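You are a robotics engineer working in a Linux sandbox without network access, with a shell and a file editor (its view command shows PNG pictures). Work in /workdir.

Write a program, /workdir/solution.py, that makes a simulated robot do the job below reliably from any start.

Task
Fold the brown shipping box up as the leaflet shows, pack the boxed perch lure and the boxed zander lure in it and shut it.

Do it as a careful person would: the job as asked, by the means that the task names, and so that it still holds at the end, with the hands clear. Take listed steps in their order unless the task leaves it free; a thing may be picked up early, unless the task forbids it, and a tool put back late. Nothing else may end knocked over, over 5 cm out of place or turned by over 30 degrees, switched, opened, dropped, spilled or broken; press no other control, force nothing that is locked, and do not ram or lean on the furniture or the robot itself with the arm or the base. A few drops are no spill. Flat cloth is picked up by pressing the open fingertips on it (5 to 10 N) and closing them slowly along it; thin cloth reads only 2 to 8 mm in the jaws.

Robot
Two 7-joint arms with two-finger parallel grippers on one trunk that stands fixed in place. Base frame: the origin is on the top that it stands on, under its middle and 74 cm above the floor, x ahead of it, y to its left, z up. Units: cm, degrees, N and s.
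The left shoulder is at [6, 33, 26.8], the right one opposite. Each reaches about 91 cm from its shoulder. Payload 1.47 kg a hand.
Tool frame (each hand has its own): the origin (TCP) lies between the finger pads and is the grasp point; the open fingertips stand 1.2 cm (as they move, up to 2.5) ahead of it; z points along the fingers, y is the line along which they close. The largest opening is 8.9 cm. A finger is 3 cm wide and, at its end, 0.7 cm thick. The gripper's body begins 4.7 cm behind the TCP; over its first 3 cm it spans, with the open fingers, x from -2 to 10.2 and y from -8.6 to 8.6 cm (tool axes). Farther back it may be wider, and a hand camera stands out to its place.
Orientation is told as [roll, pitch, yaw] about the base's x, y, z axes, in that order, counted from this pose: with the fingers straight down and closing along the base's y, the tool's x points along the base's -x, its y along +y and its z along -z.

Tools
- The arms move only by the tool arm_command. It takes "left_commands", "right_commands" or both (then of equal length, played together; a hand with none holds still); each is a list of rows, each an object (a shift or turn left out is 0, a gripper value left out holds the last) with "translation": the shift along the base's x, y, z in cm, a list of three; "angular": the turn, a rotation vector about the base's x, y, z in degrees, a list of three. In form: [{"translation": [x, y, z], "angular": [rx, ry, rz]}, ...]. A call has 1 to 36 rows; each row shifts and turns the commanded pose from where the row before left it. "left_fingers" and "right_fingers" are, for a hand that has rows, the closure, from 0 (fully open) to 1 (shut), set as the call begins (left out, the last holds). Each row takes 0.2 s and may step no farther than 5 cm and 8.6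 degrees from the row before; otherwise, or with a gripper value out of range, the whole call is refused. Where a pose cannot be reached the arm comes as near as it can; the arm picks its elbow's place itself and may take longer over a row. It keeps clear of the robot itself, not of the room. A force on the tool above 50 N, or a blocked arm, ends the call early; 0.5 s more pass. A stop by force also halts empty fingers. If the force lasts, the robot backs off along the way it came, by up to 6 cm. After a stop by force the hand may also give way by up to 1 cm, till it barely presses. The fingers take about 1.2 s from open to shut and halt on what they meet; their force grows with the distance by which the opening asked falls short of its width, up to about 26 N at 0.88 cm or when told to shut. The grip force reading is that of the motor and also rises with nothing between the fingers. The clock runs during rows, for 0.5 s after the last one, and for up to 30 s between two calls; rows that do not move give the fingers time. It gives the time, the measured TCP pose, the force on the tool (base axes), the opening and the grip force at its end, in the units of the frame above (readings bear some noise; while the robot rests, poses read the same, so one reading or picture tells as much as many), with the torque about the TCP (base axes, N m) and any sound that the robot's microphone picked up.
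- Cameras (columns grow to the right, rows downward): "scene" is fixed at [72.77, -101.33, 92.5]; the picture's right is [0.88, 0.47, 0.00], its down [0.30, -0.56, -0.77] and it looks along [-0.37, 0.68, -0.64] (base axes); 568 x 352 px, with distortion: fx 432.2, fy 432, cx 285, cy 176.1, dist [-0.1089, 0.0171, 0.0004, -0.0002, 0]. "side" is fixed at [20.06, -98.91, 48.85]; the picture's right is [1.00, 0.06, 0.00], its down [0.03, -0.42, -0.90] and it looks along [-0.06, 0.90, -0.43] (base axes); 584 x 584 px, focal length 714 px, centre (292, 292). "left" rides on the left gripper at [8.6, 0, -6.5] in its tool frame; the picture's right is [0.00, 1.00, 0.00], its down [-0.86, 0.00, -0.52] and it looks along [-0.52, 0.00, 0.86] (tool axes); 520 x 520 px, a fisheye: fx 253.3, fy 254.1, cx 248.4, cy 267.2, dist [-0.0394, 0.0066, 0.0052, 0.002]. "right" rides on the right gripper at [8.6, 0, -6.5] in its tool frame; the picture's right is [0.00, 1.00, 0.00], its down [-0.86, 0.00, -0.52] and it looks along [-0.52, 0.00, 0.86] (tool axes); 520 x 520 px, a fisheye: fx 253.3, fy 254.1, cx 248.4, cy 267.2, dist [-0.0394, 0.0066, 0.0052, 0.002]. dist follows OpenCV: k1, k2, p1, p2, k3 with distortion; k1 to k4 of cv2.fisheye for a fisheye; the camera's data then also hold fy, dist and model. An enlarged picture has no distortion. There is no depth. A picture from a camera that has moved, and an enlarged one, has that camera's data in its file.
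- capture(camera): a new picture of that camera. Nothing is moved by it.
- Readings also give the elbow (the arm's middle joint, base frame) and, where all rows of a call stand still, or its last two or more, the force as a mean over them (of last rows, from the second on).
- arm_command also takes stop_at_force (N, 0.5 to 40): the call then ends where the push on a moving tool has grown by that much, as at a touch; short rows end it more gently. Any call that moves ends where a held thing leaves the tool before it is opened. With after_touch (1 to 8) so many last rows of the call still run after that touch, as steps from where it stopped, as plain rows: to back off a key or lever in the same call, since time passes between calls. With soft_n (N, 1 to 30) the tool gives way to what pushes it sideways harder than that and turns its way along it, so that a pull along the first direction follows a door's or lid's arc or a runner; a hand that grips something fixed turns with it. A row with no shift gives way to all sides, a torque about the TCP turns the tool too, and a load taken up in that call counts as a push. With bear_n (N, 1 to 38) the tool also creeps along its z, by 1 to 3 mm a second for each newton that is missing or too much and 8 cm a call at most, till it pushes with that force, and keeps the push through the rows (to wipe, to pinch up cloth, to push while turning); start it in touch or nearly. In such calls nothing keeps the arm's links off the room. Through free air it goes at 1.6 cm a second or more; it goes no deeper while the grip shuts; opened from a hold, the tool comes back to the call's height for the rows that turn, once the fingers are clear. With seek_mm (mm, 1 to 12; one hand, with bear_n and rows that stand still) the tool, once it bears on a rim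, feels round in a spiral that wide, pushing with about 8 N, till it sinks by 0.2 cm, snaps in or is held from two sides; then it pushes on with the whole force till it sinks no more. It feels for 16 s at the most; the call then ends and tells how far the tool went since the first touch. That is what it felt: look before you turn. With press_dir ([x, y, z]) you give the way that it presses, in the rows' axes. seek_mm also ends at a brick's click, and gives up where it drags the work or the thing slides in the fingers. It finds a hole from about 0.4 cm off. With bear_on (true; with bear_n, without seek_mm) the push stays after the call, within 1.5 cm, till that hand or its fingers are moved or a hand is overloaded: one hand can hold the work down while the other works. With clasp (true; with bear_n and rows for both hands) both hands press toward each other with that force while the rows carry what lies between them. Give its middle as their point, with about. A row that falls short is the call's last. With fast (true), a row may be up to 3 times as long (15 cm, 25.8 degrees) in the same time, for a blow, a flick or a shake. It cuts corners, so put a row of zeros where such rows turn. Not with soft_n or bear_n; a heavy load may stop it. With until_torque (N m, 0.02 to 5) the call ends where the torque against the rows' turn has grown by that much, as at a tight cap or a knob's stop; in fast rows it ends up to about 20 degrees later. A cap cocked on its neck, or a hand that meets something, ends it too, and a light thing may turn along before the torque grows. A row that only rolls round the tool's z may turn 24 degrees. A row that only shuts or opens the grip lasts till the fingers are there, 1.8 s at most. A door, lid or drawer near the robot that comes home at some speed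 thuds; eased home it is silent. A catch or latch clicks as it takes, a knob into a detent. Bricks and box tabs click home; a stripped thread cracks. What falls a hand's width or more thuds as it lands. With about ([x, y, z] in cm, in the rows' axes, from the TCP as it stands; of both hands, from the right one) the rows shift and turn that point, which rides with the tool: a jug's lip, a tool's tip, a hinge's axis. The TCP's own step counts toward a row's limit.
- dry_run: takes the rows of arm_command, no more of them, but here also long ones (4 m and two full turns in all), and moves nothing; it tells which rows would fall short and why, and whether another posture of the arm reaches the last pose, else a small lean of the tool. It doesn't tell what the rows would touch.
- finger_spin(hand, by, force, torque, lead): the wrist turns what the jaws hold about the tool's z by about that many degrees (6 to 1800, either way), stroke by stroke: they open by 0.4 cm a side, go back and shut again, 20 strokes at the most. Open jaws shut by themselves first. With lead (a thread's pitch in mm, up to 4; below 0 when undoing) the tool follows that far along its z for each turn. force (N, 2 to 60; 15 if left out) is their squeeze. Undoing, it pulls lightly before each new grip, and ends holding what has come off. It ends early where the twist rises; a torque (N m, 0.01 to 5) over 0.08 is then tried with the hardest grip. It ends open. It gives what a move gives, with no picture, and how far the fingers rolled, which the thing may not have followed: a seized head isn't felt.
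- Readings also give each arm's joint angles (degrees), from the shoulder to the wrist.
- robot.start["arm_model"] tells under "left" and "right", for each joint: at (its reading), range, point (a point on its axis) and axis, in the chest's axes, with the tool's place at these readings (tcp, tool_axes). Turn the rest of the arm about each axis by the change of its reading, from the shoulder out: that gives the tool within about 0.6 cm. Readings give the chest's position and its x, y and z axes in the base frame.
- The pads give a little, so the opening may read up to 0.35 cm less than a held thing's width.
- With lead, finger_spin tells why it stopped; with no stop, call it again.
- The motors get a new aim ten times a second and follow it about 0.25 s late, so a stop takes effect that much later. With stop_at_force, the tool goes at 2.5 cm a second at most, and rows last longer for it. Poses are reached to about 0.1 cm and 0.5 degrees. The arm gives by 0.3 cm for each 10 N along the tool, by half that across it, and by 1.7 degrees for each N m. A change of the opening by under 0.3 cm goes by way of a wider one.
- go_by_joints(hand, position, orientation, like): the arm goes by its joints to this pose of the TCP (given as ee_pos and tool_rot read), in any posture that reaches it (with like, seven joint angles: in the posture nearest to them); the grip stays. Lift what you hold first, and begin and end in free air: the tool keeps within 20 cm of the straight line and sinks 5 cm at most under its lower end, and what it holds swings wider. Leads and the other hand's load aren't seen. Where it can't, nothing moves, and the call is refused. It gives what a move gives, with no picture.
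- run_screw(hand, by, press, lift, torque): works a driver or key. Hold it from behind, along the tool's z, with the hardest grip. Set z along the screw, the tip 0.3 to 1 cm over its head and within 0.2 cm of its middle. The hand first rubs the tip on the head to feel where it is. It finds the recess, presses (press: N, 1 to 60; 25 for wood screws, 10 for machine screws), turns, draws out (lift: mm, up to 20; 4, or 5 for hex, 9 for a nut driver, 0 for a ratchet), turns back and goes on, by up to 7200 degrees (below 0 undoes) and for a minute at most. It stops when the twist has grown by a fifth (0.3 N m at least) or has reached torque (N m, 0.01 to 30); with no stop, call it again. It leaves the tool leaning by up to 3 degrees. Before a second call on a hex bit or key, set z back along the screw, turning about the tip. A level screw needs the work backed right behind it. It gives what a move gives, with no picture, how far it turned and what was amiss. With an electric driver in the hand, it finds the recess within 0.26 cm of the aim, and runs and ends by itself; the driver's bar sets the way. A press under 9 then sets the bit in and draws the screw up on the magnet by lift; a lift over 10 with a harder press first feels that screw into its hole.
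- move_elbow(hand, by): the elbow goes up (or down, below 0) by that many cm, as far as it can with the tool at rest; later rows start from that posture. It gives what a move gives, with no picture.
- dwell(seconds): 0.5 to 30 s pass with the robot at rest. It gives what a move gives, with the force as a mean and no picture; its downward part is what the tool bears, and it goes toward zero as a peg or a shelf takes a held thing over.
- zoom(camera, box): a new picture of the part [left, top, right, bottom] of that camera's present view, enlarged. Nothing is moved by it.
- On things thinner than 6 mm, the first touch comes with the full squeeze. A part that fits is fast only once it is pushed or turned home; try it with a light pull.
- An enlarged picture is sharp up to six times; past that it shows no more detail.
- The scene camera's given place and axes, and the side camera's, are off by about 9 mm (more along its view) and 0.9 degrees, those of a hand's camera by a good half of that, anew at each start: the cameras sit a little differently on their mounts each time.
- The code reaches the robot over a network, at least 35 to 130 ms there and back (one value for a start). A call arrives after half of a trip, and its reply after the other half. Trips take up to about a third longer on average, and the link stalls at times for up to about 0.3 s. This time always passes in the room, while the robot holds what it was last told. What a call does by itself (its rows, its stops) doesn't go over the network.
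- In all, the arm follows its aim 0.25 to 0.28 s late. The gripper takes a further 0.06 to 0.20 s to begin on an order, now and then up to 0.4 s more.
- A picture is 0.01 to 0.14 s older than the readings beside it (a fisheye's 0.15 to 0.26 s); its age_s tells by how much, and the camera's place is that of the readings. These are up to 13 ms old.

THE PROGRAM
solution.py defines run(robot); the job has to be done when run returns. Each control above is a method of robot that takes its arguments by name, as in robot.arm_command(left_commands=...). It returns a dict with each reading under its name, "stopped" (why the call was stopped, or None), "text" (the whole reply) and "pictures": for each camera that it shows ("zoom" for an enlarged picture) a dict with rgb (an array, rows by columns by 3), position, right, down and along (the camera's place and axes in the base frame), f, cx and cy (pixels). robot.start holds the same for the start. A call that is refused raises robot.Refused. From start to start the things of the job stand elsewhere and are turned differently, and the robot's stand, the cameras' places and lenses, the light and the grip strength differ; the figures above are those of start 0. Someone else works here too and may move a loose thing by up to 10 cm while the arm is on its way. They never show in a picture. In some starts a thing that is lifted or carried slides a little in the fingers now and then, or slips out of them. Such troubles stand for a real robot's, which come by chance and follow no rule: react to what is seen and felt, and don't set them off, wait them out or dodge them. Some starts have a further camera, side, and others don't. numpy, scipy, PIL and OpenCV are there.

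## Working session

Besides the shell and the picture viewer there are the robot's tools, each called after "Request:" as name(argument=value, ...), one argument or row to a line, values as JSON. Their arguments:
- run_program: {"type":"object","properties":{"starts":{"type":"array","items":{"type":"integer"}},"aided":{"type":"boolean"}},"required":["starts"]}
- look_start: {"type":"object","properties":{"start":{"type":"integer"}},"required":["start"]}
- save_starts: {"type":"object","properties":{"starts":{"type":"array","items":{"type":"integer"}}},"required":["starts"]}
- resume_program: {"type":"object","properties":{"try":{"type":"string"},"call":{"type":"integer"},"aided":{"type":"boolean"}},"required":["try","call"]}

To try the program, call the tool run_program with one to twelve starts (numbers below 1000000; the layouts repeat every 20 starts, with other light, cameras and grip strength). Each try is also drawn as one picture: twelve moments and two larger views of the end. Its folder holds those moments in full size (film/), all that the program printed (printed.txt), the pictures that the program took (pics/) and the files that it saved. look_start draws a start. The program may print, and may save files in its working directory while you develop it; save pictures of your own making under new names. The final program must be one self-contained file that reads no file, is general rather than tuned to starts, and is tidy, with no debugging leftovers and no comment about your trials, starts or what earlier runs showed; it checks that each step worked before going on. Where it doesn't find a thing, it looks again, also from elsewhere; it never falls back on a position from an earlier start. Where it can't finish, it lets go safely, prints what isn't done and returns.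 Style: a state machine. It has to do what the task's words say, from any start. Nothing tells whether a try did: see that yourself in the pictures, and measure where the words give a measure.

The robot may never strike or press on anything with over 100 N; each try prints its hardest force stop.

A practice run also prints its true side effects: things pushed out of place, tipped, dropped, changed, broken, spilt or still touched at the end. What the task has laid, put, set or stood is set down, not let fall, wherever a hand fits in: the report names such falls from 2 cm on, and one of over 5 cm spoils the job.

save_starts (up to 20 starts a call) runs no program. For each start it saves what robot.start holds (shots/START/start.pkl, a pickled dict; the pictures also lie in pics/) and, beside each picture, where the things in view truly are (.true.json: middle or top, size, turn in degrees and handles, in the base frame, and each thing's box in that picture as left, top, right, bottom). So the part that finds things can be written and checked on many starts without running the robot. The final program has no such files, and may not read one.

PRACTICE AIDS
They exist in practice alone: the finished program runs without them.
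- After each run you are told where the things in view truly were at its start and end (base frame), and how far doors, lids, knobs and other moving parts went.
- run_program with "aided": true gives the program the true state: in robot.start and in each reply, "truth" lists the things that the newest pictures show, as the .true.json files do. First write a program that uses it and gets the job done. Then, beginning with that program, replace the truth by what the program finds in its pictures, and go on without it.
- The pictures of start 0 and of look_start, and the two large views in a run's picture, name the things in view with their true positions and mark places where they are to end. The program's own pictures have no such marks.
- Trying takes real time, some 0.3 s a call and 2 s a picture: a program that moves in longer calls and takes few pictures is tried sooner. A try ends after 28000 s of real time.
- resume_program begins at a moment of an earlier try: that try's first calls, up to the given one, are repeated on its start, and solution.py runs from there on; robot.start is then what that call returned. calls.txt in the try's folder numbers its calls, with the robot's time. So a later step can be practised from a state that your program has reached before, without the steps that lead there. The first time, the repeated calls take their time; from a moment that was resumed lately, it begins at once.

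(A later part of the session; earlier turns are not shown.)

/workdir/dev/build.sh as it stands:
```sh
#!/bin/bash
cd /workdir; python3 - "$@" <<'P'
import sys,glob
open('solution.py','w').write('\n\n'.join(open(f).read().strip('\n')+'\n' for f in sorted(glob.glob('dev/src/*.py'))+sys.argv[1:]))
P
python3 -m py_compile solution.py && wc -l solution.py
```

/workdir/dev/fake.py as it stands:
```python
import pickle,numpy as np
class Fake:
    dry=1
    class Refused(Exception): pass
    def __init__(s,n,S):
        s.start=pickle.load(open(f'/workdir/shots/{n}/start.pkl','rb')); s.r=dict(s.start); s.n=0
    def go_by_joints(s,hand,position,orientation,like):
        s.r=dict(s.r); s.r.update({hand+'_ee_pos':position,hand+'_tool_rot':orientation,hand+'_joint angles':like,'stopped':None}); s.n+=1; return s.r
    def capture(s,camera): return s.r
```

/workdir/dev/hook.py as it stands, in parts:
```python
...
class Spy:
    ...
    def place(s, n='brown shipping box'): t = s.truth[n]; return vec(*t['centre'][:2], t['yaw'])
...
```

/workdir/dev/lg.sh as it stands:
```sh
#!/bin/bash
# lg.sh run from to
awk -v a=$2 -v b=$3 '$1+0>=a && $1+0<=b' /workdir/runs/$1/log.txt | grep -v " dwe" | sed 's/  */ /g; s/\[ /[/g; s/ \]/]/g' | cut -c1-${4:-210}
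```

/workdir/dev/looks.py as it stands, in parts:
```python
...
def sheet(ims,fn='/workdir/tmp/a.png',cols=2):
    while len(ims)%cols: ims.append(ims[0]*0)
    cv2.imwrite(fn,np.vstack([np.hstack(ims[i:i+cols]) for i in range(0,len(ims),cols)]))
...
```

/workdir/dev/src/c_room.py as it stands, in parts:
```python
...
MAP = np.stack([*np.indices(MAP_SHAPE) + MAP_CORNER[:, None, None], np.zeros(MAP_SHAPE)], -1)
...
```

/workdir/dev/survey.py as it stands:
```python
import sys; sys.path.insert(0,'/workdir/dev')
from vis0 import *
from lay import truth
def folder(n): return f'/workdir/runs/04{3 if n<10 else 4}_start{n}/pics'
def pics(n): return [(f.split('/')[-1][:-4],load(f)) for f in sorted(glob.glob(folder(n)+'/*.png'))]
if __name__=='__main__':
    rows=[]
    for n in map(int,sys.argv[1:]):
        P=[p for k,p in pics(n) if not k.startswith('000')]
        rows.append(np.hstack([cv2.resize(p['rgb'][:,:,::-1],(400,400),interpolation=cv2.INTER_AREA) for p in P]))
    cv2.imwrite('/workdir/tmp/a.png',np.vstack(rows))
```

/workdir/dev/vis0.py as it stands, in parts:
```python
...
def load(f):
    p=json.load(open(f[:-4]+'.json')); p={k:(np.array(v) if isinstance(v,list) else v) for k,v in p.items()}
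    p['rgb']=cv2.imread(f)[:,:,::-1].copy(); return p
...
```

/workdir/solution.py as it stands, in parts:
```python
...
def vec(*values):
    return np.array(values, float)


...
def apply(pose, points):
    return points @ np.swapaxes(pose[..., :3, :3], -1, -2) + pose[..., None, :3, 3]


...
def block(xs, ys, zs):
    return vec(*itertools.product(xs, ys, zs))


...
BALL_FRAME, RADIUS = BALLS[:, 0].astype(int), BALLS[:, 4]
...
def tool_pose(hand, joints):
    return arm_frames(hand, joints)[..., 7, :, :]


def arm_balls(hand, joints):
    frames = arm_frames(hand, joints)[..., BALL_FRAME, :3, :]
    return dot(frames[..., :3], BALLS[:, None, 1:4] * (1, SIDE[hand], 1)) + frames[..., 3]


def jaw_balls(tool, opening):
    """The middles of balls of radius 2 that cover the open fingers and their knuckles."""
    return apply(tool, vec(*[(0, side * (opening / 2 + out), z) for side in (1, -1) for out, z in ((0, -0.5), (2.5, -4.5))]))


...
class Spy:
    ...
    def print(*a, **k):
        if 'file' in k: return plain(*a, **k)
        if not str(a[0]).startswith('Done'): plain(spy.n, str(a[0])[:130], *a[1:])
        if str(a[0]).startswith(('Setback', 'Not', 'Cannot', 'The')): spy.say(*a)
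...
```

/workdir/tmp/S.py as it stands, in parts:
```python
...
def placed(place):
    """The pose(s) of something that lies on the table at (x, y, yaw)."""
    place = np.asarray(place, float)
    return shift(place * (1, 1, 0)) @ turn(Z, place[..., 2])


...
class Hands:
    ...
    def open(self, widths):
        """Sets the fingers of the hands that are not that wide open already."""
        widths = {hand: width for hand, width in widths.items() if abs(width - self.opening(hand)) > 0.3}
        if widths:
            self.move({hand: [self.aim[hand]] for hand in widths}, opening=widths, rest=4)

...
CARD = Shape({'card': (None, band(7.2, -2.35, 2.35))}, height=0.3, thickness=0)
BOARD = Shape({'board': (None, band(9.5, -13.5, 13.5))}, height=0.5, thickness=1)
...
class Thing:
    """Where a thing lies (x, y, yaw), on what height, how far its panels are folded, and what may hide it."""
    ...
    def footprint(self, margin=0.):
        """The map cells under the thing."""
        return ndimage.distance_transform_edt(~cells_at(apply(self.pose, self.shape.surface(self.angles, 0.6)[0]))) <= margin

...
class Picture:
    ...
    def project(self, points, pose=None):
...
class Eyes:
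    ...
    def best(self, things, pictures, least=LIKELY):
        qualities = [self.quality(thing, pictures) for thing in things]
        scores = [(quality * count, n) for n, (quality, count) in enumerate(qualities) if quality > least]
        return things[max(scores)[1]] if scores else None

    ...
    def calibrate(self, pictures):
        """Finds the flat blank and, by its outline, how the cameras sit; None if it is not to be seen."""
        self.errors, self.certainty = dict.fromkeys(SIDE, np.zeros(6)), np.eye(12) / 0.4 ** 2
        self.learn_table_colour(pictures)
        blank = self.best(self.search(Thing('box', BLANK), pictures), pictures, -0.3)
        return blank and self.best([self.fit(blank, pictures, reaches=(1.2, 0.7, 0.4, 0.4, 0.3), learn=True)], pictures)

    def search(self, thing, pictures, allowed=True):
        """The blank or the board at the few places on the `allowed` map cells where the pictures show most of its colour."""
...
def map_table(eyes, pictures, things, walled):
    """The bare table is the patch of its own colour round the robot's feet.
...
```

```bash
cd /workdir; dev/lg.sh 062_start36 500 640 200 | grep -v "dwe  *$"
```

```text
500 1024 arm l tip[2.8 -2. 0.4] F[2.2 -2.1 20.2] o0.0 r* tip[-9.1 12.1 10.1] F[-3.1 -0.8 0.6] o0.3 
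501 1026 arm l tip[2.8 -2. 0.4] F[3.1 -3.7 20.3] o0.0 r* tip[-8.9 12.1 10.] F[0.5 -0.1 0.3] o2.6 
502 1028 arm l tip[2.8 -2. 0.4] F[2.1 -3.4 21.2] o0.0 r* tip[-9.1 8.2 21.5] F[-0.4 -0.1 1.] o2.6 
503 1029 arm bear_n=5 l* tip[2.8 -2. 0.4] F[-0.3 -0.4 5.1] o0.0 
504 1030 arm l* tip[4.3 -3.6 12.1] F[0.3 -0.2 0.7] o0.0 DEV9 q[10 -51 60 156 48 57 131] mutual14.4 
507 1032 look57 [24. 0.1 -171.] bw=42 flap=79 fw=90 iw=98 lbe=86 lfe=90 ls=90 lw=90 rbe=86 rfe=90 rs=90 rw=91 wt=81 
507 1032 track box moved [0.1 -0.2 -0.2] error [0.1 -0.1 -0.1] -0.0 quality 0.85 241 
507 1032 measure bw 41/42 lead 34
508 1035 go_ r* tip[-8.4 48.6 21.2] F[0.1 -0. 0.2] o2.6 q[-31 -15 14 130 -6 71 -93] dq2 
509 1038 go_ r* tip[25.2 64.7 20.8] F[0.4 -0.4 -0.6] o2.6 q[-80 -24 -4 139 -2 64 -139] dq4 
510 1040 go_ l* tip[-14.4 -20. 36.] F[0.1 -0.1 -0.2] o0.0 q[-1 -33 14 120 8 92 38] dq1 
511 1044 arm l* tip[-14.4 -20. 37.2] F[-0.5 -0.1 0.6] o8.8 r* tip[25.3 64.6 22.1] F[0.5 0.3 -0.8] o8.9 
514 1045 look58 [24. 0.1 -171.] bw=42 flap=79 fw=90 iw=98 lbe=86 lfe=90 ls=90 lw=90 rbe=86 rfe=90 rs=90 rw=91 wt=81 p[8.6, -69.3, 1.9]-14 z[10.6, -61.0, 1.9]-14
514 1045 track perch moved [0.5 0.2 0.8] error [0. 0. 0.1] -0.0 quality 0.90 81 
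514 1045 PLAY pick_case pack the perch lure [] right .. at [8.6 -69.3 166.1] score 7.8 cpu 95
515 1048 arm r* tip[-0.2 -1.6 20.5] F[0.9 -0.2 -0.4] o6.8 
516 1051 go_ r* tip[-0.8 -0.7 15.1] F[-0.1 0.2 0.3] o6.8 q[-106 -22 22 146 8 51 -8] dq104 stops so far: 1, the hardest at 50 N stopped (right hand): the force on the tool passed its limit at 50 N (the
517 1054 go_ r* tip[-0.2 -1.6 20.5] F[-0.1 -0.5 -0.2] o6.8 q[-78 -24 -6 139 -3 64 -138] dq2 
517 1054 Setback: the right arm ran into something.
521 1056 look59 [24. 0.1 -171.] bw=42 flap=79 fw=90 iw=98 lbe=86 lfe=90 ls=90 lw=90 rbe=86 rfe=90 rs=90 rw=91 wt=81 p[8.6, -69.3, 1.9]-14 z[10.6, -61.0, 1.9]-14
521 1056 track box moved [0. -0.1 0.4] error [0.2 -0.2 0.4] -0.0 quality 0.93 121 
522 1063 go_ r* tip[1.5 -1.3 20.5] F[-0.2 0. -0.3] o6.8 q[-154 -45 53 137 36 77 114] dq4 
523 1065 arm r* tip[1.5 -1.3 21.2] F[0.1 0.2 -0.6] o8.9 
526 1066 look60 [24. 0.1 -171.] bw=42 flap=79 fw=90 iw=98 lbe=86 lfe=90 ls=90 lw=90 rbe=86 rfe=90 rs=90 rw=91 wt=81 p[8.6, -69.3, 1.9]-14 z[10.6, -61.0, 1.9]-14
526 1066 track perch moved [0. 0. -0.1] error [0. 0. 0.] -0.0 quality 0.91 80 
526 1066 PLAY pick_case pack the perch lure [] right .. at [8.6 -69.3 166.] score 8.5 cpu 96
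527 1069 arm r* tip[1.5 -1.3 20.5] F[-0.9 0.7 0.3] o6.7 
528 1071 go_ r* tip[-0. -0. 9.9] F[0. -0.2 0.1] o6.7 q[-84 -11 -1 147 0 44 108] dq1 
532 1072 look61 [24. 0.1 -171.] bw=42 flap=79 fw=90 iw=98 lbe=86 lfe=90 ls=90 lw=90 rbe=86 rfe=90 rs=90 rw=91 wt=81 p[8.6, -69.3, 1.9]-14 z[10.6, -61.0, 1.9]-14
532 1072 track perch moved [-0.1 0.1 -0.1] error [-0. 0.1 -0.1] -0.0 quality 0.88 80 
533 1073 arm r* tip[0. -0.1 10.] F[-0.4 -0.3 -0.4] o6.7 
534 1077 arm stop_at_force=6 r* tip[0.2 -0.1 1.] F[0.8 -0.2 0.6] o6.7 
535 1079 arm r* tip[0.2 -0. 0.7] F[0.4 -0. 0.5] o4.8 
536 1081 arm r* tip[0.2 -0. 6.6] F[-0.4 0.2 -0.2] o4.8 
536 1081 PLAY put_case pack the perch lure [1] right .. at [24.2 -0.1 549.4] score 6.6 cpu 97
537 1084 go_ r* tip[-18.8 58.2 38.2] F[0.4 0.4 0.2] o4.8 q[-30 -25 8 131 -20 34 107] dq1 
538 1087 go_ r* tip[-20.7 5. 36.4] F[-0. 0.4 -1.2] o4.8 q[40 -21 1 126 -7 43 76] dq0 
539 1089 go_ r* tip[-0. -2.2 9.7] F[0.1 0.1 -1.1] o4.8 q[54 -5 9 142 1 43 53] dq9 
543 1090 look62 [24. 0.1 -171.] bw=42 flap=79 fw=90 iw=98 lbe=86 lfe=90 ls=90 lw=90 rbe=86 rfe=90 rs=90 rw=91 wt=81 p[23.7, 2.1, 10.0]-171 z[10.6, -61.0, 1.9]-14
543 1090 track box moved [0. -0. -0.4] error [0.2 -0.2 0.] -0.0 quality 0.87 164 
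545 1092 look63 [24. 0.1 -171.] bw=42 flap=79 fw=90 iw=98 lbe=86 lfe=90 ls=90 lw=90 rbe=86 rfe=90 rs=90 rw=91 wt=81 p[23.7, 2.1, 10.0]-171 z[10.6, -61.0, 1.9]-14
546 1094 arm r* tip[-0. -2.2 9.7] F[0.3 -0. -0.2] o4.8 
547 1095 arm r* tip[-0. -1.9 8.8] F[0.1 0.2 -0.4] o4.8 
548 1097 arm stop_at_force=6 r* tip[-0.1 -1.8 5.4] F[0.6 0.4 0.] o4.8 
549 1104 arm stop_at_force=2 r* tip[-0.1 -1.9 1.8] F[0.3 -1.4 0.6] o4.8 (touch)
550 1105 arm r* tip[-0. -1.8 1.9] F[-0. -0.7 0.5] o5.6 
551 1107 arm r* tip[0. -0.8 4.7] F[-0.1 -0.9 0.2] o5.6 
552 1109 arm r* tip[0. -2.2 14.7] F[-0. 0.5 -0.2] o5.6 DEV12 q[48 -10 14 138 3 52 51] mutual25.2 
555 1110 look64 [24. 0.1 -171.] bw=42 flap=79 fw=90 iw=98 lbe=86 lfe=90 ls=90 lw=90 rbe=86 rfe=90 rs=90 rw=91 wt=81 p[23.7, 1.7, 1.3]-170 z[10.6, -61.0, 1.9]-14
556 1114 go_ r* tip[-9.1 39.3 18.7] F[0.1 0.3 0.] o5.6 q[-13 -25 6 144 1 60 -20] dq1 
557 1116 go_ r* tip[21.5 57.5 21.1] F[-0.2 -0.3 0.2] o5.6 q[-77 -39 0 150 0 69 -93] dq0 
558 1119 arm r* tip[21.6 57.6 22.1] F[-1.2 -0.3 0.3] o8.8 
561 1120 look65 [24. 0.1 -171.] bw=42 flap=79 fw=90 iw=98 lbe=86 lfe=90 ls=90 lw=90 rbe=86 rfe=90 rs=90 rw=91 wt=81 p[23.7, 1.7, 1.3]-170 z[10.6, -61.0, 1.9]-14
561 1120 track zander moved [0.4 0.1 0.3] error [0.2 0.1 0.1] 0.0 quality 0.94 84 
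561 1120 PLAY pick_case pack the zander lure [] right .. at [10.8 -60.9 166.1] score 7.1 cpu 98
562 1123 arm r* tip[-1.3 -0.8 20.5] F[-0. 0.1 -0.3] o6.8 
563 1127 go_ r* tip[0.1 0. 10.] F[0.2 -0.4 0.] o6.8 q[-146 -62 63 157 55 74 70] dq4 
567 1128 look66 [24. 0.1 -171.] bw=42 flap=79 fw=90 iw=98 lbe=86 lfe=90 ls=90 lw=90 rbe=86 rfe=90 rs=90 rw=91 wt=81 p[23.7, 1.7, 1.3]-170 z[10.6, -61.0, 1.9]-14
567 1128 track zander moved [-0.1 0.1 -0.] error [0. 0.2 0.1] -0.0 quality 0.94 85 
568 1129 arm r* tip[0. 0. 10.] F[0.4 1.2 -0.1] o6.8 
569 1134 arm stop_at_force=6 r* tip[0.1 -0.1 1.] F[0.3 0.1 -0.2] o6.8 DEV34 q[-136 -21 65 165 39 31 86] mutual33.0 
570 1136 arm r* tip[0.1 -0. 0.7] F[-0.1 0.2 0.5] o4.8 
571 1138 arm r* tip[0. -0.1 6.7] F[-0.2 -0. -1.] o4.8 
571 1138 PLAY put_case pack the zander lure [1] right .. at [24.2 -0.1 549.2] score 7.7 cpu 99
572 1140 go_ r* tip[-5.9 54.8 20.] F[0.6 0.6 -0.1] o4.8 q[-83 -50 50 152 47 50 45] dq0 
573 1142 go_ r* tip[-20.1 20.5 34.3] F[0.8 0.6 0.7] o0.0 q[-36 -62 47 143 55 48 5] dq2 thud heard: thud stops so far: 1, the hardest at 50 N stopped (right hand): the held thing left the tool; the com
573 1142 Setback: stopped (right hand): the held thing left the tool; the commanded pose is now the measured one.
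577 1144 look67 [24. 0.1 -171.] bw=42 flap=79 fw=90 iw=98 lbe=86 lfe=90 ls=90 lw=90 rbe=86 rfe=90 rs=90 rw=91 wt=81 p[23.7, 1.7, 1.3]-170 z[48.9, -38.6, 1.2]-129
577 1144 track box moved [0. 0. 0.2] error [0.2 -0.2 0.3] -0.0 quality 0.94 120 
578 1147 go_ r* tip[-18. 25. 20.3] F[-0.3 0.4 1.1] o0.0 q[-30 -14 42 128 10 63 -64] dq2 
579 1150 arm r* tip[-18. 25. 21.5] F[-0.9 1.3 0.3] o8.8 
582 1151 look68 [24. 0.1 -171.] bw=42 flap=79 fw=90 iw=98 lbe=86 lfe=90 ls=90 lw=90 rbe=86 rfe=90 rs=90 rw=91 wt=81 p[23.7, 1.7, 1.3]-170 z[48.9, -38.6, 1.2]-129
582 1151 LOST zander true quality -0.43 93
583 1153 go_ r* tip[-15.3 21.8 17.5] F[0.9 -0.2 -0.2] o8.8 q[-28 -13 49 132 4 61 -87] dq3 
584 1155 go_ r* tip[-19.1 19.1 21.6] F[0. 0.3 0.2] o8.8 q[-34 -11 54 124 10 63 -126] dq4 
587 1156 look69 [24. 0.1 -171.] bw=42 flap=79 fw=90 iw=98 lbe=86 lfe=90 ls=90 lw=90 rbe=86 rfe=90 rs=90 rw=91 wt=81 p[23.7, 1.7, 1.3]-170 z[48.9, -38.6, 1.2]-129
587 1156 LOST zander true quality -0.41 78
588 1160 go_ l* tip[1. 1.8 21.2] F[0.7 0.6 0.1] o8.8 q[27 -18 34 133 11 63 -56] dq1 
589 1164 go_ r* tip[-7.2 23.4 37.2] F[-0.1 -0.2 0.5] o8.8 q[-30 -40 32 119 20 96 24] dq2 
592 1164 look70 [24. 0.1 -171.] bw=42 flap=79 fw=90 iw=98 lbe=86 lfe=90 ls=90 lw=90 rbe=86 rfe=90 rs=90 rw=91 wt=81 p[23.7, 1.7, 1.3]-170 z[48.9, -38.6, 1.2]-129
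592 1164 LOST zander true quality 0.37 48
592 1164 LOST zander true quality 0.37 48
592 1164 LOST zander true quality 0.37 48
593 1169 go_ r* tip[23.2 60.7 21.2] F[0.5 0.7 0.3] o8.8 q[-81 -32 0 146 0 65 -17] dq0 
594 1171 go_ l* tip[-14.2 -20.1 37.3] F[0.2 -0.1 0.2] o8.8 q[-2 -33 15 120 8 92 38] dq0 
597 1172 look71 [24. 0.1 -171.] bw=42 flap=79 fw=90 iw=98 lbe=86 lfe=90 ls=90 lw=90 rbe=86 rfe=90 rs=90 rw=91 wt=81 p[23.7, 1.7, 1.3]-170 z[48.9, -38.6, 1.2]-129
597 1172 LOST zander true quality -0.19 84
597 1172 LOST zander true quality -0.19 84
597 1172 LOST zander true quality -0.19 84
598 1178 go_ r* tip[-5.3 34.9 13.3] F[-0.1 0.6 0.4] o8.8 q[-33 -17 28 145 11 67 -106] dq4 
599 1179 go_ r* tip[-18.5 19.9 21.6] F[0. -0.4 0.] o8.8 q[-29 -12 48 125 10 63 -157] dq5 
602 1180 look72 [24. 0.1 -171.] bw=42 flap=79 fw=90 iw=98 lbe=86 lfe=90 ls=90 lw=90 rbe=86 rfe=90 rs=90 rw=91 wt=81 p[23.7, 1.7, 1.3]-170 z[48.9, -38.6, 1.2]-129
602 1180 LOST zander true quality -0.54 81
602 1180 LOST zander true quality -0.54 81
602 1180 track zander moved [5.6 11.2 -0.8] error [-33.2 -12.1 -66.1] 0.1 quality 0.78 47 BIG
602 1180 PLAY pick_case pack the zander lure [] right !. at [15.7 -50.7 164.9] score 5.0 cpu 109
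603 1185 arm r* tip[-20.1 -40.4 20.] F[-0.9 -1.5 0.1] o6.7 
604 1186 go_ r* tip[-27.3 -24.9 27.9] F[0.8 0.3 -0.3] o6.7 q[-34 -25 39 129 -9 60 -158] dq4 
605 1189 go_ r* tip[-35.8 2.9 30.7] F[-0.3 0.4 0.9] o6.7 q[-88 -31 49 141 -77 4 -127] dq4 
606 1191 go_ r* tip[0.1 0. 10.] F[1. -0.7 0.1] o6.7 q[-140 -36 57 153 -143 -55 -96] dq5 
610 1192 look73 [24. 0.1 -171.] bw=42 flap=79 fw=90 iw=98 lbe=86 lfe=90 ls=90 lw=90 rbe=86 rfe=90 rs=90 rw=91 wt=81 p[23.7, 1.7, 1.3]-170 z[48.9, -38.6, 1.2]-129
610 1192 LOST zander true quality -0.44 46
610 1192 Setback: the zander is not to be seen.
612 1195 arm r* tip[-0.1 -0. 14.1] F[0.9 -0.8 0.3] o6.7 
615 1196 look74 [24. 0.1 -171.] bw=42 flap=79 fw=90 iw=98 lbe=86 lfe=90 ls=90 lw=90 rbe=86 rfe=90 rs=90 rw=91 wt=81 p[23.7, 1.7, 1.3]-170 z[48.9, -38.6, 1.2]-129
615 1196 track box moved [-0.2 0.2 -0.3] error [0. -0. -0.] -0.0 quality 0.93 155 
616 1199 go_ r* tip[-9.8 22.7 37.9] F[0.4 -0.1 0.3] o6.7 q[-99 -50 27 154 -73 12 -115] dq3 
617 1201 go_ r* tip[0. -2.1 20.5] F[1.4 -1. -1.] o6.7 q[-62 -64 4 161 3 83 -135] dq4 
618 1203 arm r* tip[-0. -2. 21.2] F[0.4 0.7 0.6] o8.9 
621 1204 look75 [24. 0.1 -171.] bw=42 flap=79 fw=90 iw=98 lbe=86 lfe=90 ls=90 lw=90 rbe=86 rfe=90 rs=90 rw=91 wt=81 p[23.7, 1.7, 1.3]-170 z[48.9, -38.6, 1.2]-129
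621 1204 LOST zander true quality -0.55 73
622 1209 go_ r* tip[3.8 -2.5 16.7] F[0.2 0.1 -0.2] o8.9 q[-83 -67 17 167 13 85 -18] dq3 
623 1212 go_ r* tip[1.8 -0.7 21.2] F[0.9 -0.1 0.3] o8.9 q[-110 -76 28 159 28 94 115] dq2 
626 1213 look76 [24. 0.1 -171.] bw=42 flap=79 fw=90 iw=98 lbe=86 lfe=90 ls=90 lw=90 rbe=86 rfe=90 rs=90 rw=91 wt=81 p[23.7, 1.7, 1.3]-170 z[48.9, -38.6, 1.2]-129
626 1213 LOST zander true quality -0.37 78
627 1216 go_ r* tip[-11.9 -20.2 21.7] F[1.3 0.3 -0.6] o8.9 q[-59 -61 43 148 33 85 132] dq1 
628 1218 go_ r* tip[5.8 -49.3 20.3] F[-0.4 -0. 0.2] o8.9 q[-10 -48 58 136 40 78 148] dq1 
631 1219 look77 [24. 0.1 -171.] bw=42 flap=79 fw=90 iw=98 lbe=86 lfe=90 ls=90 lw=90 rbe=86 rfe=90 rs=90 rw=91 wt=81 p[23.7, 1.7, 1.3]-170 z[48.9, -38.6, 1.2]-129
631 1219 track zander moved [0.2 0.9 0.3] error [-33. -11.2 -65.8] 0.7 quality 0.56 21 BIG
631 1219 PLAY pick_case pack the zander lure [] right !. at [15.9 -49.8 165.2] score 4.9 cpu 114
632 1223 arm r* tip[5.5 -48.4 19.6] F[0.4 -0.3 -0.2] o6.8 
633 1225 go_ r* tip[-36.6 -11.6 30.2] F[0.4 1. 0.2] o6.8 q[-69 -39 54 145 -54 13 121] dq1 
634 1228 go_ r* tip[0. -0. 10.] F[-0.6 0.3 -0.4] o6.8 q[-126 -28 50 153 -152 -50 96] dq1 
638 1229 look78 [24. 0.1 -171.] bw=42 flap=79 fw=90 iw=98 lbe=86 lfe=90 ls=90 lw=90 rbe=86 rfe=90 rs=90 rw=91 wt=81 p[23.7, 1.7, 1.3]-170 z[48.9, -38.6, 1.2]-129
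638 1229 LOST zander true quality -0.43 45
638 1229 Setback: the zander is not to be seen.
640 1233 arm r* tip[-0. 0.1 14.2] F[0.1 0.7 -0.6] o6.8 
```

View /workdir/runs/062_start36/film.png

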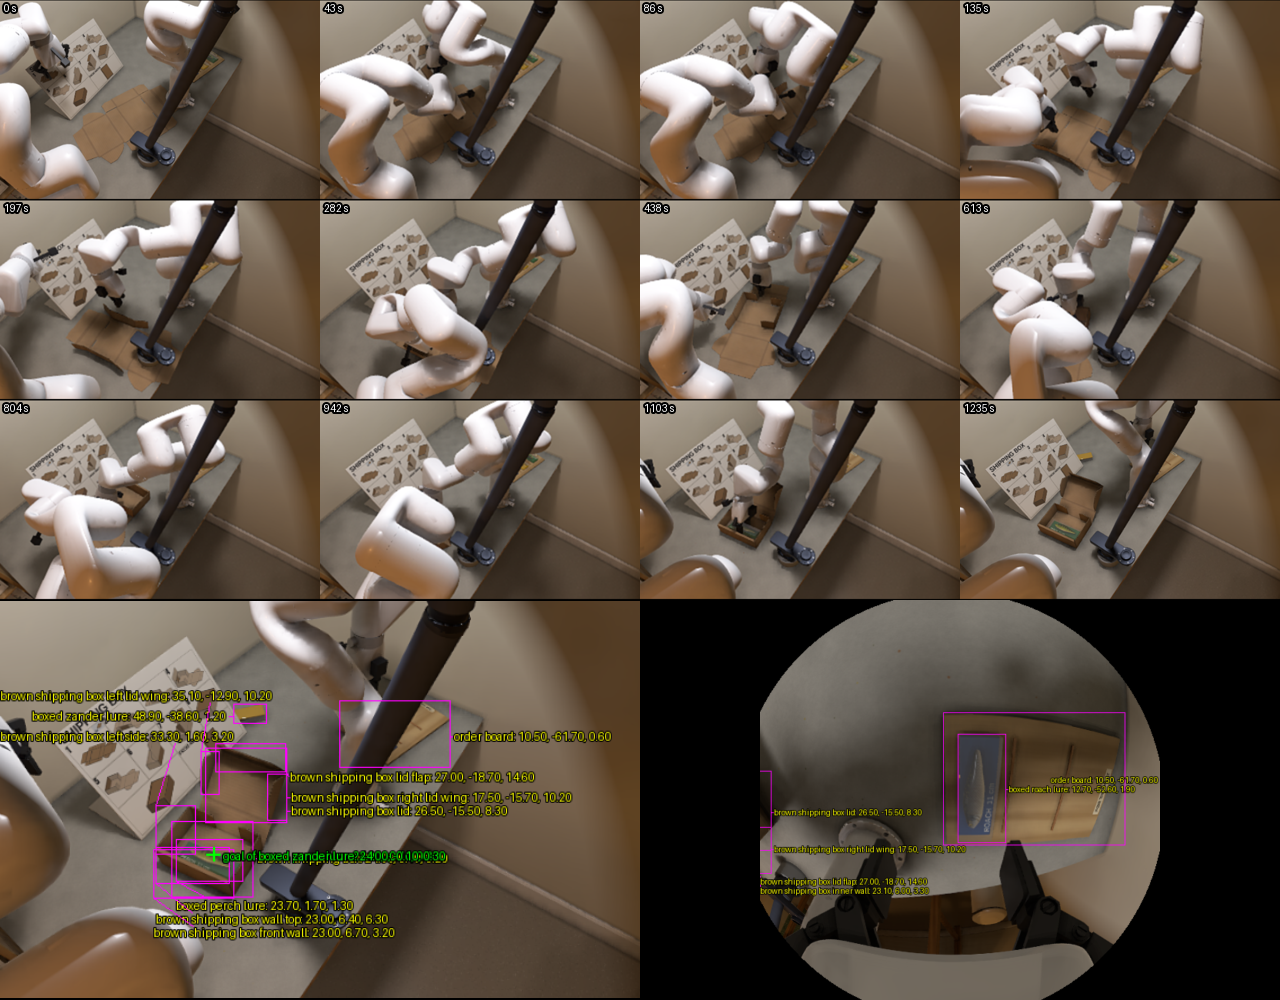

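```bash
cd /workdir/dev; ./build.sh >/dev/null; cat looks.py; cat > t_.py <<'E'
import sys; sys.path.insert(0,'..')
from solution import *
np.set_printoptions(precision=1, suppress=True, linewidth=200)
q=vec(-106,-22,22,146,8,51,-8)
T=tool_pose('right',q); print(T)
b=arm_balls('right',q)
for i in np.argsort(b[:,1]-RADIUS)[:5]: print(i,b[i],RADIUS[i])
print(apply(T,block((7.5,10.9),(-2,2),(-6.6,-10))))
print(jaw_balls(T,6.8))
E
python3 t_.py; ls ../tmp/*.pkl | head -30; ls ../shots | head -30; ls ../runs | grep "04[34]" | tr '\n' ' '
```

```text
import os; os.environ['OMP_NUM_THREADS']=os.environ['OPENBLAS_NUM_THREADS']='1'
from offline import *
import re
np.set_printoptions(precision=1,suppress=True,linewidth=200)
class Rb:
    def __init__(s,r): s.start=r
def load(d,n):
    L=pickle.load(open(f'/workdir/runs/{d}/look{n:03d}.pkl','rb')); hands=Hands(Rb(L['reading'])); eyes=Eyes(hands)
    eyes.certainty=np.eye(12)*100; eyes.errors=dict(L['errors']); eyes.table_colour=L['colour']
    P=[Picture({**s,'rgb':cv2.imdecode(s['rgb'],1)},h,hands,eyes) for h,s in L['shots']]
    T=L['truth']; t=T['brown shipping box']; true=Thing('box',BLANK,vec(*t['centre'][:2],t['yaw']),angles={k:v['now'] for k,v in T.items() if 'now' in v})
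    believed=L['box'] and Thing('box',BLANK,L['box'][0],angles=L['box'][1])
    return eyes,P,true,believed,L
def inspections(pat):
    for f in sorted(glob.glob(f'/workdir/runs/{pat}/log.txt')):
        lines=open(f).read().split('\n')
        for a,b in zip(lines,lines[1:]):
            if ' measure ' in b and ' look' in a: yield f.split('/')[-2],int(re.search(r'look(\d+)',a)[1]),b.split('measure')[1]
def sheet(ims,fn='/workdir/tmp/a.png',cols=2):
    while len(ims)%cols: ims.append(ims[0]*0)
    cv2.imwrite(fn,np.vstack([np.hstack(ims[i:i+cols]) for i in range(0,len(ims),cols)]))
if __name__=='__main__':
    for d,n,m in inspections('05[34]*'):
        v=re.findall(r'(-?\d+)/(-?\d+)',m)
        if any(abs(int(a)-int(b))>7 for a,b in v): print(d,n,m)
[[  0.1  -1.   -0.    9.7]
 [ -1.   -0.1  -0.1 -69. ]
 [  0.1   0.   -1.   18.3]
 [  0.    0.    0.    1. ]]
20 [ 11.2 -77.6  27.1] 2.4
14 [ 10.1 -68.   33.2] 4.0
16 [  8.  -68.6  29.3] 3.4
13 [ 10.2 -67.8  36.9] 4.2
12 [ 10.3 -67.4  42.9] 4.5
[[ 12.9 -75.7  25.2]
 [ 13.  -75.5  28.6]
 [  8.9 -76.3  25.4]
 [  9.  -76.   28.8]
 [ 13.4 -79.1  25.5]
 [ 13.4 -78.9  28.9]
 [  9.4 -79.6  25.6]
 [  9.5 -79.4  29. ]]
[[  6.3 -69.5  18.9]
 [  4.  -69.5  23. ]
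 [ 13.1 -68.5  18.6]
 [ 15.6 -67.9  22.5]]
../tmp/lurecases.pkl
../tmp/room0.pkl
../tmp/room1.pkl
../tmp/room10.pkl
../tmp/room11.pkl
../tmp/room12.pkl
../tmp/room13.pkl
../tmp/room14.pkl
../tmp/room15.pkl
../tmp/room16.pkl
../tmp/room17.pkl
../tmp/room18.pkl
../tmp/room19.pkl
../tmp/room2.pkl
../tmp/room3.pkl
../tmp/room4.pkl
../tmp/room5.pkl
../tmp/room6.pkl
../tmp/room7.pkl
../tmp/room8.pkl
../tmp/room9.pkl
../tmp/var_back wall.pkl
../tmp/var_flap.pkl
../tmp/var_front wall.pkl
../tmp/var_right back.pkl
../tmp/var_right front.pkl
../tmp/var_right side.pkl
../tmp/var_right wing.pkl
0
1
10
11
12
13
14
15
16
17
18
19
2
3
4
5
6
7
8
9
043_start0 043_start1 043_start2 043_start3 043_start4 043_start5 043_start6 043_start7 043_start8 043_start9 044_start10 044_start11 044_start12 044_start13 044_start14 044_start15 044_start16 044_start17 044_start18 044_start19 
```

```bash
cd /workdir/dev; cat v5.py; cat offline.py | head -40; ls ../runs/043_start0 ../runs/044_start16; ls ../shots/16 ../shots/16/pics
```

```text
from offline import *
ims=[]
for n in map(int,sys.argv[1:]):
    hands,room,eyes,P=survey_setup(n); T=survey.truth(n); tb=true_box(T)
    box=eyes.calibrate(P); board=eyes.best(eyes.search(Thing('box',BOARD),P,~box.footprint(1)),P,0)
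    chart(room,eyes,P,box,board); ev=eyes.evidence('box',P,0)
    pickle.dump(dict(box=box.place,board=board.place,**{k:getattr(room,k) for k in ('off_table','tall','low','walls','leaning')}),open(f'/workdir/tmp/room{n}.pkl','wb'))
    print(n,[len(Planner(hands,room).parking(h)) for h in SIDE],end=' ',flush=True)
    im=np.stack([(ev+1)*60+30]*3,-1); im[room.off_table<0,1]+=70; im[room.low<0,0]+=100; im[room.tall<0,2]+=120; im[room.walls<0]*=(1.5,.4,1.5)
    im=cv2.resize(np.clip(im,0,255).astype('u1')[::-1,::-1],None,fx=2,fy=2,interpolation=cv2.INTER_NEAREST); cv2.putText(im,str(n),(5,20),0,.7,(255,255,255),2); ims.append(im)
while len(ims)%5: ims.append(ims[0]*0)
cv2.imwrite('/workdir/tmp/a.png',np.vstack([np.hstack(ims[i:i+5]) for i in range(0,len(ims),5)]))
import sys,json,glob,pickle,time,importlib,numpy as np,cv2
sys.path.insert(0,'/workdir/dev')
import survey
src='\n\n'.join(open(f).read() for f in sorted(glob.glob('/workdir/dev/src/*.py')))
open('/workdir/tmp/S.py','w').write(src); sys.path.insert(0,'/workdir/tmp')
import S
from S import *
from fake import Fake
def survey_setup(n):
    """pictures of the survey run with a stand-in for the readings"""
    R=Fake(n,S); hands=Hands(R); room=Room(hands); eyes=Eyes(hands); eyes.errors={h:np.zeros(6) for h in SIDE}
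    P=[(k,p) for k,p in survey.pics(n) if not k.startswith('000')]
    out=[]
    for i,(pt,d,lean) in enumerate((((33,19,29),(1,0,0),0),((30,15,29),(-.9,-.44,0),-28))):
        r=dict(R.start)
        for h in SIDE:
            pose=finger(vec(*pt)*(1,SIDE[h],1),unit(vec(*d)*(1,SIDE[h],1)),lean)
            r[h+'_ee_pos']=position(pose); r[h+'_tool_rot']=Rotation.from_matrix((pose@FINGERS_DOWN)[:3,:3]).as_euler('xyz',degrees=True); r[h+'_joint angles']=joints_for(h,pose,35,1)
        hands.reading=r
        for k,p in P[2*i:2*i+2]: out.append(Picture(p,k[4:],hands,eyes))
    eyes.learn_table_colour(out)
    return hands,room,eyes,out
def draw(picture,things,s=1):
    im=np.clip(np.asarray(picture.shot['rgb'])[:,:,::-1]*1.4,0,255).astype('u1'); im[picture.clear==0]//=2; im[picture.clear==0,0]+=60
    im=cv2.resize(im,None,fx=s,fy=s,interpolation=cv2.INTER_CUBIC)
    for t in things:
        e=Edges(t,picture,0.35); a=e.agreement()
        for p,k,o in zip(e.pixels+e.rim[:,None]*e.normals,a,e.outward):
            cv2.circle(im,tuple(np.round((p+.5)*s-.5).astype(int).tolist()),1,((0,255,0) if o else (255,255,0)) if k>0 else (0,0,255),-1)
    return im
def true_box(T):
    b=T['brown shipping box']; c=vec(*b['centre'][:2]); yaw=b['yaw']; num=den=0
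    for name,(u,v) in {'left side':(-12.45,0),'right side':(12.45,0),'inner wall':(0,-16.45),'lid':(0,18.9),'lid flap':(0,27.7)}.items():
        t=T.get('brown shipping box '+name)
        if t and t['centre'][2]<0.3:
            d=vec(*t['centre'][:2])-c; w=u*u+v*v; num+=w*wrap(math.degrees(math.atan2(d[1],d[0])-math.atan2(v,u))-yaw); den+=w
    return vec(*c,yaw+(num/den if den else 0))
../runs/043_start0:
calls.txt
film.png
printed.txt
solution.py

../runs/044_start16:
calls.txt
film.png
printed.txt
solution.py
../shots/16:
pics
start.pkl

../shots/16/pics:
000_left.json
000_left.png
000_left.true.json
000_right.json
000_right.png
000_right.true.json
000_scene.json
000_scene.png
000_scene.true.json
000_side.json
000_side.png
000_side.true.json
```

```bash
cd /workdir/dev; cat > t_.py <<'E'
from offline import *
for n in range(20):
    R=pickle.load(open(f'/workdir/tmp/room{n}.pkl','rb')); w=np.sign(R['board'][1]); out=-w*MAP[...,1]
    table=R['off_table']<0; end=out[table].max(); 
    corners=apply(placed(R['board']),BOARD.outlines[0]); bc=(w*corners[:,1]).max()
    wall=(-out)[R['walls']>0].max()
    fr=(w*MAP[...,0])
    print(n,'end',end,'board corner %.1f'%bc,'sum %.1f'%(end+bc),'wall model',wall,'board',R['board'].round(1),'front',fr[table].max(), 'back',fr[table].min())
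E
python3 t_.py; ls -d ../runs/*/look001.pkl | awk -F/ '{print $3}' | tr '\n' ' '
```

```text
047_start15 049_start0 049_start10 049_start15 049_start5 050_start0 050_start10 050_start5 053_start0 053_start10 053_start15 053_start5 054_start0 054_start15 054_start17 054_start9 056_start20 056_start21 056_start22 056_start23 056_start25 056_start27 056_start29 056_start30 056_start33 056_start34 056_start36 056_start38 057_start21 057_start22 057_start25 057_start30 058_start21 058_start22 058_start25 058_start30 059_start25 059_start33 059_start34 059_start36 062_start25 062_start36 062_start38 062_start39 Traceback (most recent call last):
  File "/workdir/dev/t_.py", line 3, in <module>
    R=pickle.load(open(f'/workdir/tmp/room{n}.pkl','rb')); w=np.sign(R['board'][1]); out=-w*MAP[...,1]
                                                                     ~^^^^^^^^^
KeyError: 'board'
```

```bash
cd /workdir/dev; cat > t_.py <<'E'
from offline import *
for n in range(20):
    R=pickle.load(open(f'/workdir/tmp/room{n}.pkl','rb')); 
    T={t['name']:t for f in glob.glob(f'/workdir/shots/{n}/pics/*.true.json') for t in json.load(open(f))}
    if 'order board' not in T: print(n,'no board',R.keys()); continue
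    b=T['order board']; board=vec(*b['centre'][:2],b['yaw'])
    w=np.sign(board[1]); out=-w*MAP[...,1]
    table=R['off_table']<0; end=out[table].max(); 
    corners=apply(placed(board),BOARD.outlines[0]); bc=(w*corners[:,1]).max()
    wall=(-out)[R['walls']>0].max()
    fr=(w*MAP[...,0]); l=T.get('shipping box leaflet')
    print(n,'end',end,'board corner %.1f'%bc,'sum %.1f'%(end+bc),'wall model',wall,'board',board.round(1),'front',fr[table].max(), 'back',fr[table].min(), l and (l['centre'],l['yaw']))
E
python3 t_.py
```

```text
Traceback (most recent call last):
  File "/workdir/dev/t_.py", line 4, in <module>
    T={t['name']:t for f in glob.glob(f'/workdir/shots/{n}/pics/*.true.json') for t in json.load(open(f))}
       ~^^^^^^^^
TypeError: string indices must be integers, not 'str'
```

```bash
cd /workdir/dev; sed -i "s/for t in json.load(open(f))}/for t in (lambda j: j['things'] if 'things' in j else [v for v in j.values() if isinstance(v,list)][0])(json.load(open(f)))}/" t_.py; head -c 600 ../shots/16/pics/000_scene.true.json; python3 t_.py
```

```text
{"time_s": 0.0, "things": [{"name": "brown shipping box", "centre": [16.7, -14.1, 0.2], "size": [18.8, 13.3, 0.3], "yaw": -20.0, "tilt": 0, "foot_top_z": [0.0, 0.3], "box": [217, 181, 287, 238]}, {"name": "boxed perch lure", "centre": [8.6, -69.3, 1.9], "size": [14.5, 4.8, 2.0], "yaw": -14.0, "tilt": 0, "foot_top_z": [0.9, 2.9], "box": [350, 110, 389, 137]}, {"name": "brown shipping box inside", "top": [16.7, -14.0, 0.3], "size": [16.1, 9.6], "yaw": -20.0}, {"name": "boxed zander lure", "centre": [10.6, -61.0, 1.9], "size": [14.5, 4.8, 2.0], "yaw": -14.0, "tilt": 0, "foot_top_z": [0.9, 2.9], "0 end 70.0 board corner 42.7 sum 112.7 wall model 46.0 board [24.6 29.   1. ] front 40.0 back -45.0 None
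1 end 69.0 board corner 36.8 sum 105.8 wall model 45.0 board [ 29.   22.4 174. ] front 50.0 back -45.0 None
2 end 60.0 board corner 41.0 sum 101.0 wall model 45.0 board [ 26.5  31.3 -89. ] front 45.0 back -45.0 None
3 end 69.0 board corner 44.2 sum 113.2 wall model 48.0 board [ 25.   28.6 164. ] front 40.0 back -45.0 None
4 end 71.0 board corner 31.5 sum 102.5 wall model 45.0 board [ 28.5  22.  -90. ] front 45.0 back -45.0 None
5 end 40.0 board corner 60.9 sum 100.9 wall model 67.0 board [ 18.3 -50.7 -87. ] front 10.0 back -79.0 ([52.6, -19.9, 13.3], -91.0)
6 end 90.0 board corner 38.6 sum 128.6 wall model 45.0 board [29.1 28.9 91. ] front 45.0 back -45.0 None
7 end 65.0 board corner 36.0 sum 101.0 wall model 48.0 board [ 27.   25.8 -93. ] front 45.0 back -45.0 None
8 end 60.0 board corner 53.7 sum 113.7 wall model 57.0 board [23.3 39.   8. ] front 40.0 back -45.0 None
9 end 70.0 board corner 40.3 sum 110.3 wall model 45.0 board [28.  24.5 18. ] front 50.0 back -45.0 None
10 end 43.0 board corner 65.2 sum 108.2 wall model 69.0 board [ 9.8 54.3 84. ] front 30.0 back -45.0 None
11 end 90.0 board corner 48.5 sum 138.5 wall model 52.0 board [ 24.7  33.2 -13. ] front 50.0 back -45.0 None
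12 end 70.0 board corner 43.1 sum 113.1 wall model 47.0 board [ 33.4  26.8 154. ] front 50.0 back -45.0 None
13 end 40.0 board corner 64.1 sum 104.1 wall model 68.0 board [  8.3 -52.2 101. ] front 10.0 back -79.0 ([51.2, -25.3, 13.3], -91.0)
14 end 45.0 board corner 59.2 sum 104.2 wall model 67.0 board [  7.5  49.5 -89. ] front 35.0 back -45.0 None
15 end 50.0 board corner 62.1 sum 112.1 wall model 66.0 board [ 28.2  49.1 107. ] front 50.0 back -45.0 None
16 end 40.0 board corner 77.1 sum 117.1 wall model 81.0 board [ 10.5 -61.7 -14. ] front 10.0 back -79.0 ([51.6, -13.6, 13.3], -86.0)
17 end 55.0 board corner 58.4 sum 113.4 wall model 62.0 board [28.7 45.9 76. ] front 45.0 back -45.0 None
18 end 40.0 board corner 72.9 sum 112.9 wall model 77.0 board [ 7.5 56.6 27. ] front 30.0 back -45.0 None
19 end 50.0 board corner 60.7 sum 110.7 wall model 65.0 board [ 13.1  50.1 -95. ] front 40.0 back -45.0 None
```

```bash
cd /workdir/dev; cat > t_.py <<'E'
from looks import *
seen=set()
for f in sorted(glob.glob('/workdir/runs/0[56]*/look002.pkl')):
    d=f.split('/')[-2]; n=int(d.split('start')[1])
    if n in seen: continue
    seen.add(n)
    eyes,P1,true,_,L=load(d,1); e2,P2,_,_,L2=load(d,2); P=P1+P2
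    for p in P: p.eyes=eyes
    eyes.table_colour={}
    box=eyes.calibrate(P)
    if box is None: print(d,'no box'); continue
    board=eyes.best(eyes.search(Thing('box',BOARD),P,~box.footprint(1)),P,0)
    things, walled = box.footprint(3) | board.footprint(3), np.sign(board.place[1])
    frontward, outward = walled * MAP[..., 0], -walled * MAP[..., 1]
    bare = map_table(eyes, P, things, walled)
    end = np.percentile(np.where(bare, outward, 0).max(1)[bare.any(1)], 70)
    print(n%20,d,'end',end,'corner',np.max(-outward[board.footprint()]),flush=True)
E
time python3 t_.py | sort -n
```

```text
0 050_start0 end 72.5 corner 42.0
0 056_start20 end 70.0 corner 42.0
1 056_start21 end 69.0 corner 37.0
2 056_start22 end 60.0 corner 41.0
3 056_start23 end 69.0 corner 44.0
5 050_start5 end 40.0 corner 61.0
5 056_start25 end 40.0 corner 61.0
7 056_start27 end 65.0 corner 36.0
9 054_start9 end 70.0 corner 40.0
9 056_start29 end 70.0 corner 40.0
10 050_start10 end 40.0 corner 65.0
10 056_start30 end 43.5 corner 65.0
13 056_start33 end 40.0 corner 64.0
14 056_start34 end 45.0 corner 59.0
15 053_start15 end 50.0 corner 62.0
16 056_start36 end 40.0 corner 77.0
17 054_start17 end 55.0 corner 58.0
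18 056_start38 end 40.0 corner 73.0
19 062_start39 end 50.0 corner 61.0
real	0m35.406s
user	0m35.116s
sys	0m0.104s
```

```bash
cd /workdir/dev; cat > t_.py <<'E'
from looks import *
ims=[]
for n in (67,68,69,70,72,77):
    eyes,P,true,_,L=load('062_start36',n); t=L['truth']['boxed zander lure']; print(t)
    c=Thing('zander',CARD,vec(*t['centre'][:2],t['yaw']),t['centre'][2]-1)
    p=[p for p in P if p.hand=='right'][0]
    im=np.clip(np.asarray(p.shot['rgb'])[:,:,::-1]*1.4,0,255).astype('u1').copy()
    px=p.project(vec(t['centre']))[0][0]; cv2.circle(im,tuple(px.astype(int).tolist()),60,(0,0,255),1); ims.append(im[:440])
sheet(ims,cols=3)
E
python3 t_.py
```

```text
{'name': 'boxed zander lure', 'centre': [48.9, -38.6, 1.2], 'size': [14.5, 4.8, 2.0], 'yaw': -129.0, 'tilt': 178, 'foot_top_z': [0.0, 2.4]}
{'name': 'boxed zander lure', 'centre': [48.9, -38.6, 1.2], 'size': [14.5, 4.8, 2.0], 'yaw': -129.0, 'tilt': 178, 'foot_top_z': [0.0, 2.4]}
{'name': 'boxed zander lure', 'centre': [48.9, -38.6, 1.2], 'size': [14.5, 4.8, 2.0], 'yaw': -129.0, 'tilt': 178, 'foot_top_z': [0.0, 2.4]}
{'name': 'boxed zander lure', 'centre': [48.9, -38.6, 1.2], 'size': [14.5, 4.8, 2.0], 'yaw': -129.0, 'tilt': 178, 'foot_top_z': [0.0, 2.4]}
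{'name': 'boxed zander lure', 'centre': [48.9, -38.6, 1.2], 'size': [14.5, 4.8, 2.0], 'yaw': -129.0, 'tilt': 178, 'foot_top_z': [0.0, 2.4]}
{'name': 'boxed zander lure', 'centre': [48.9, -38.6, 1.2], 'size': [14.5, 4.8, 2.0], 'yaw': -129.0, 'tilt': 178, 'foot_top_z': [0.0, 2.4]}
```

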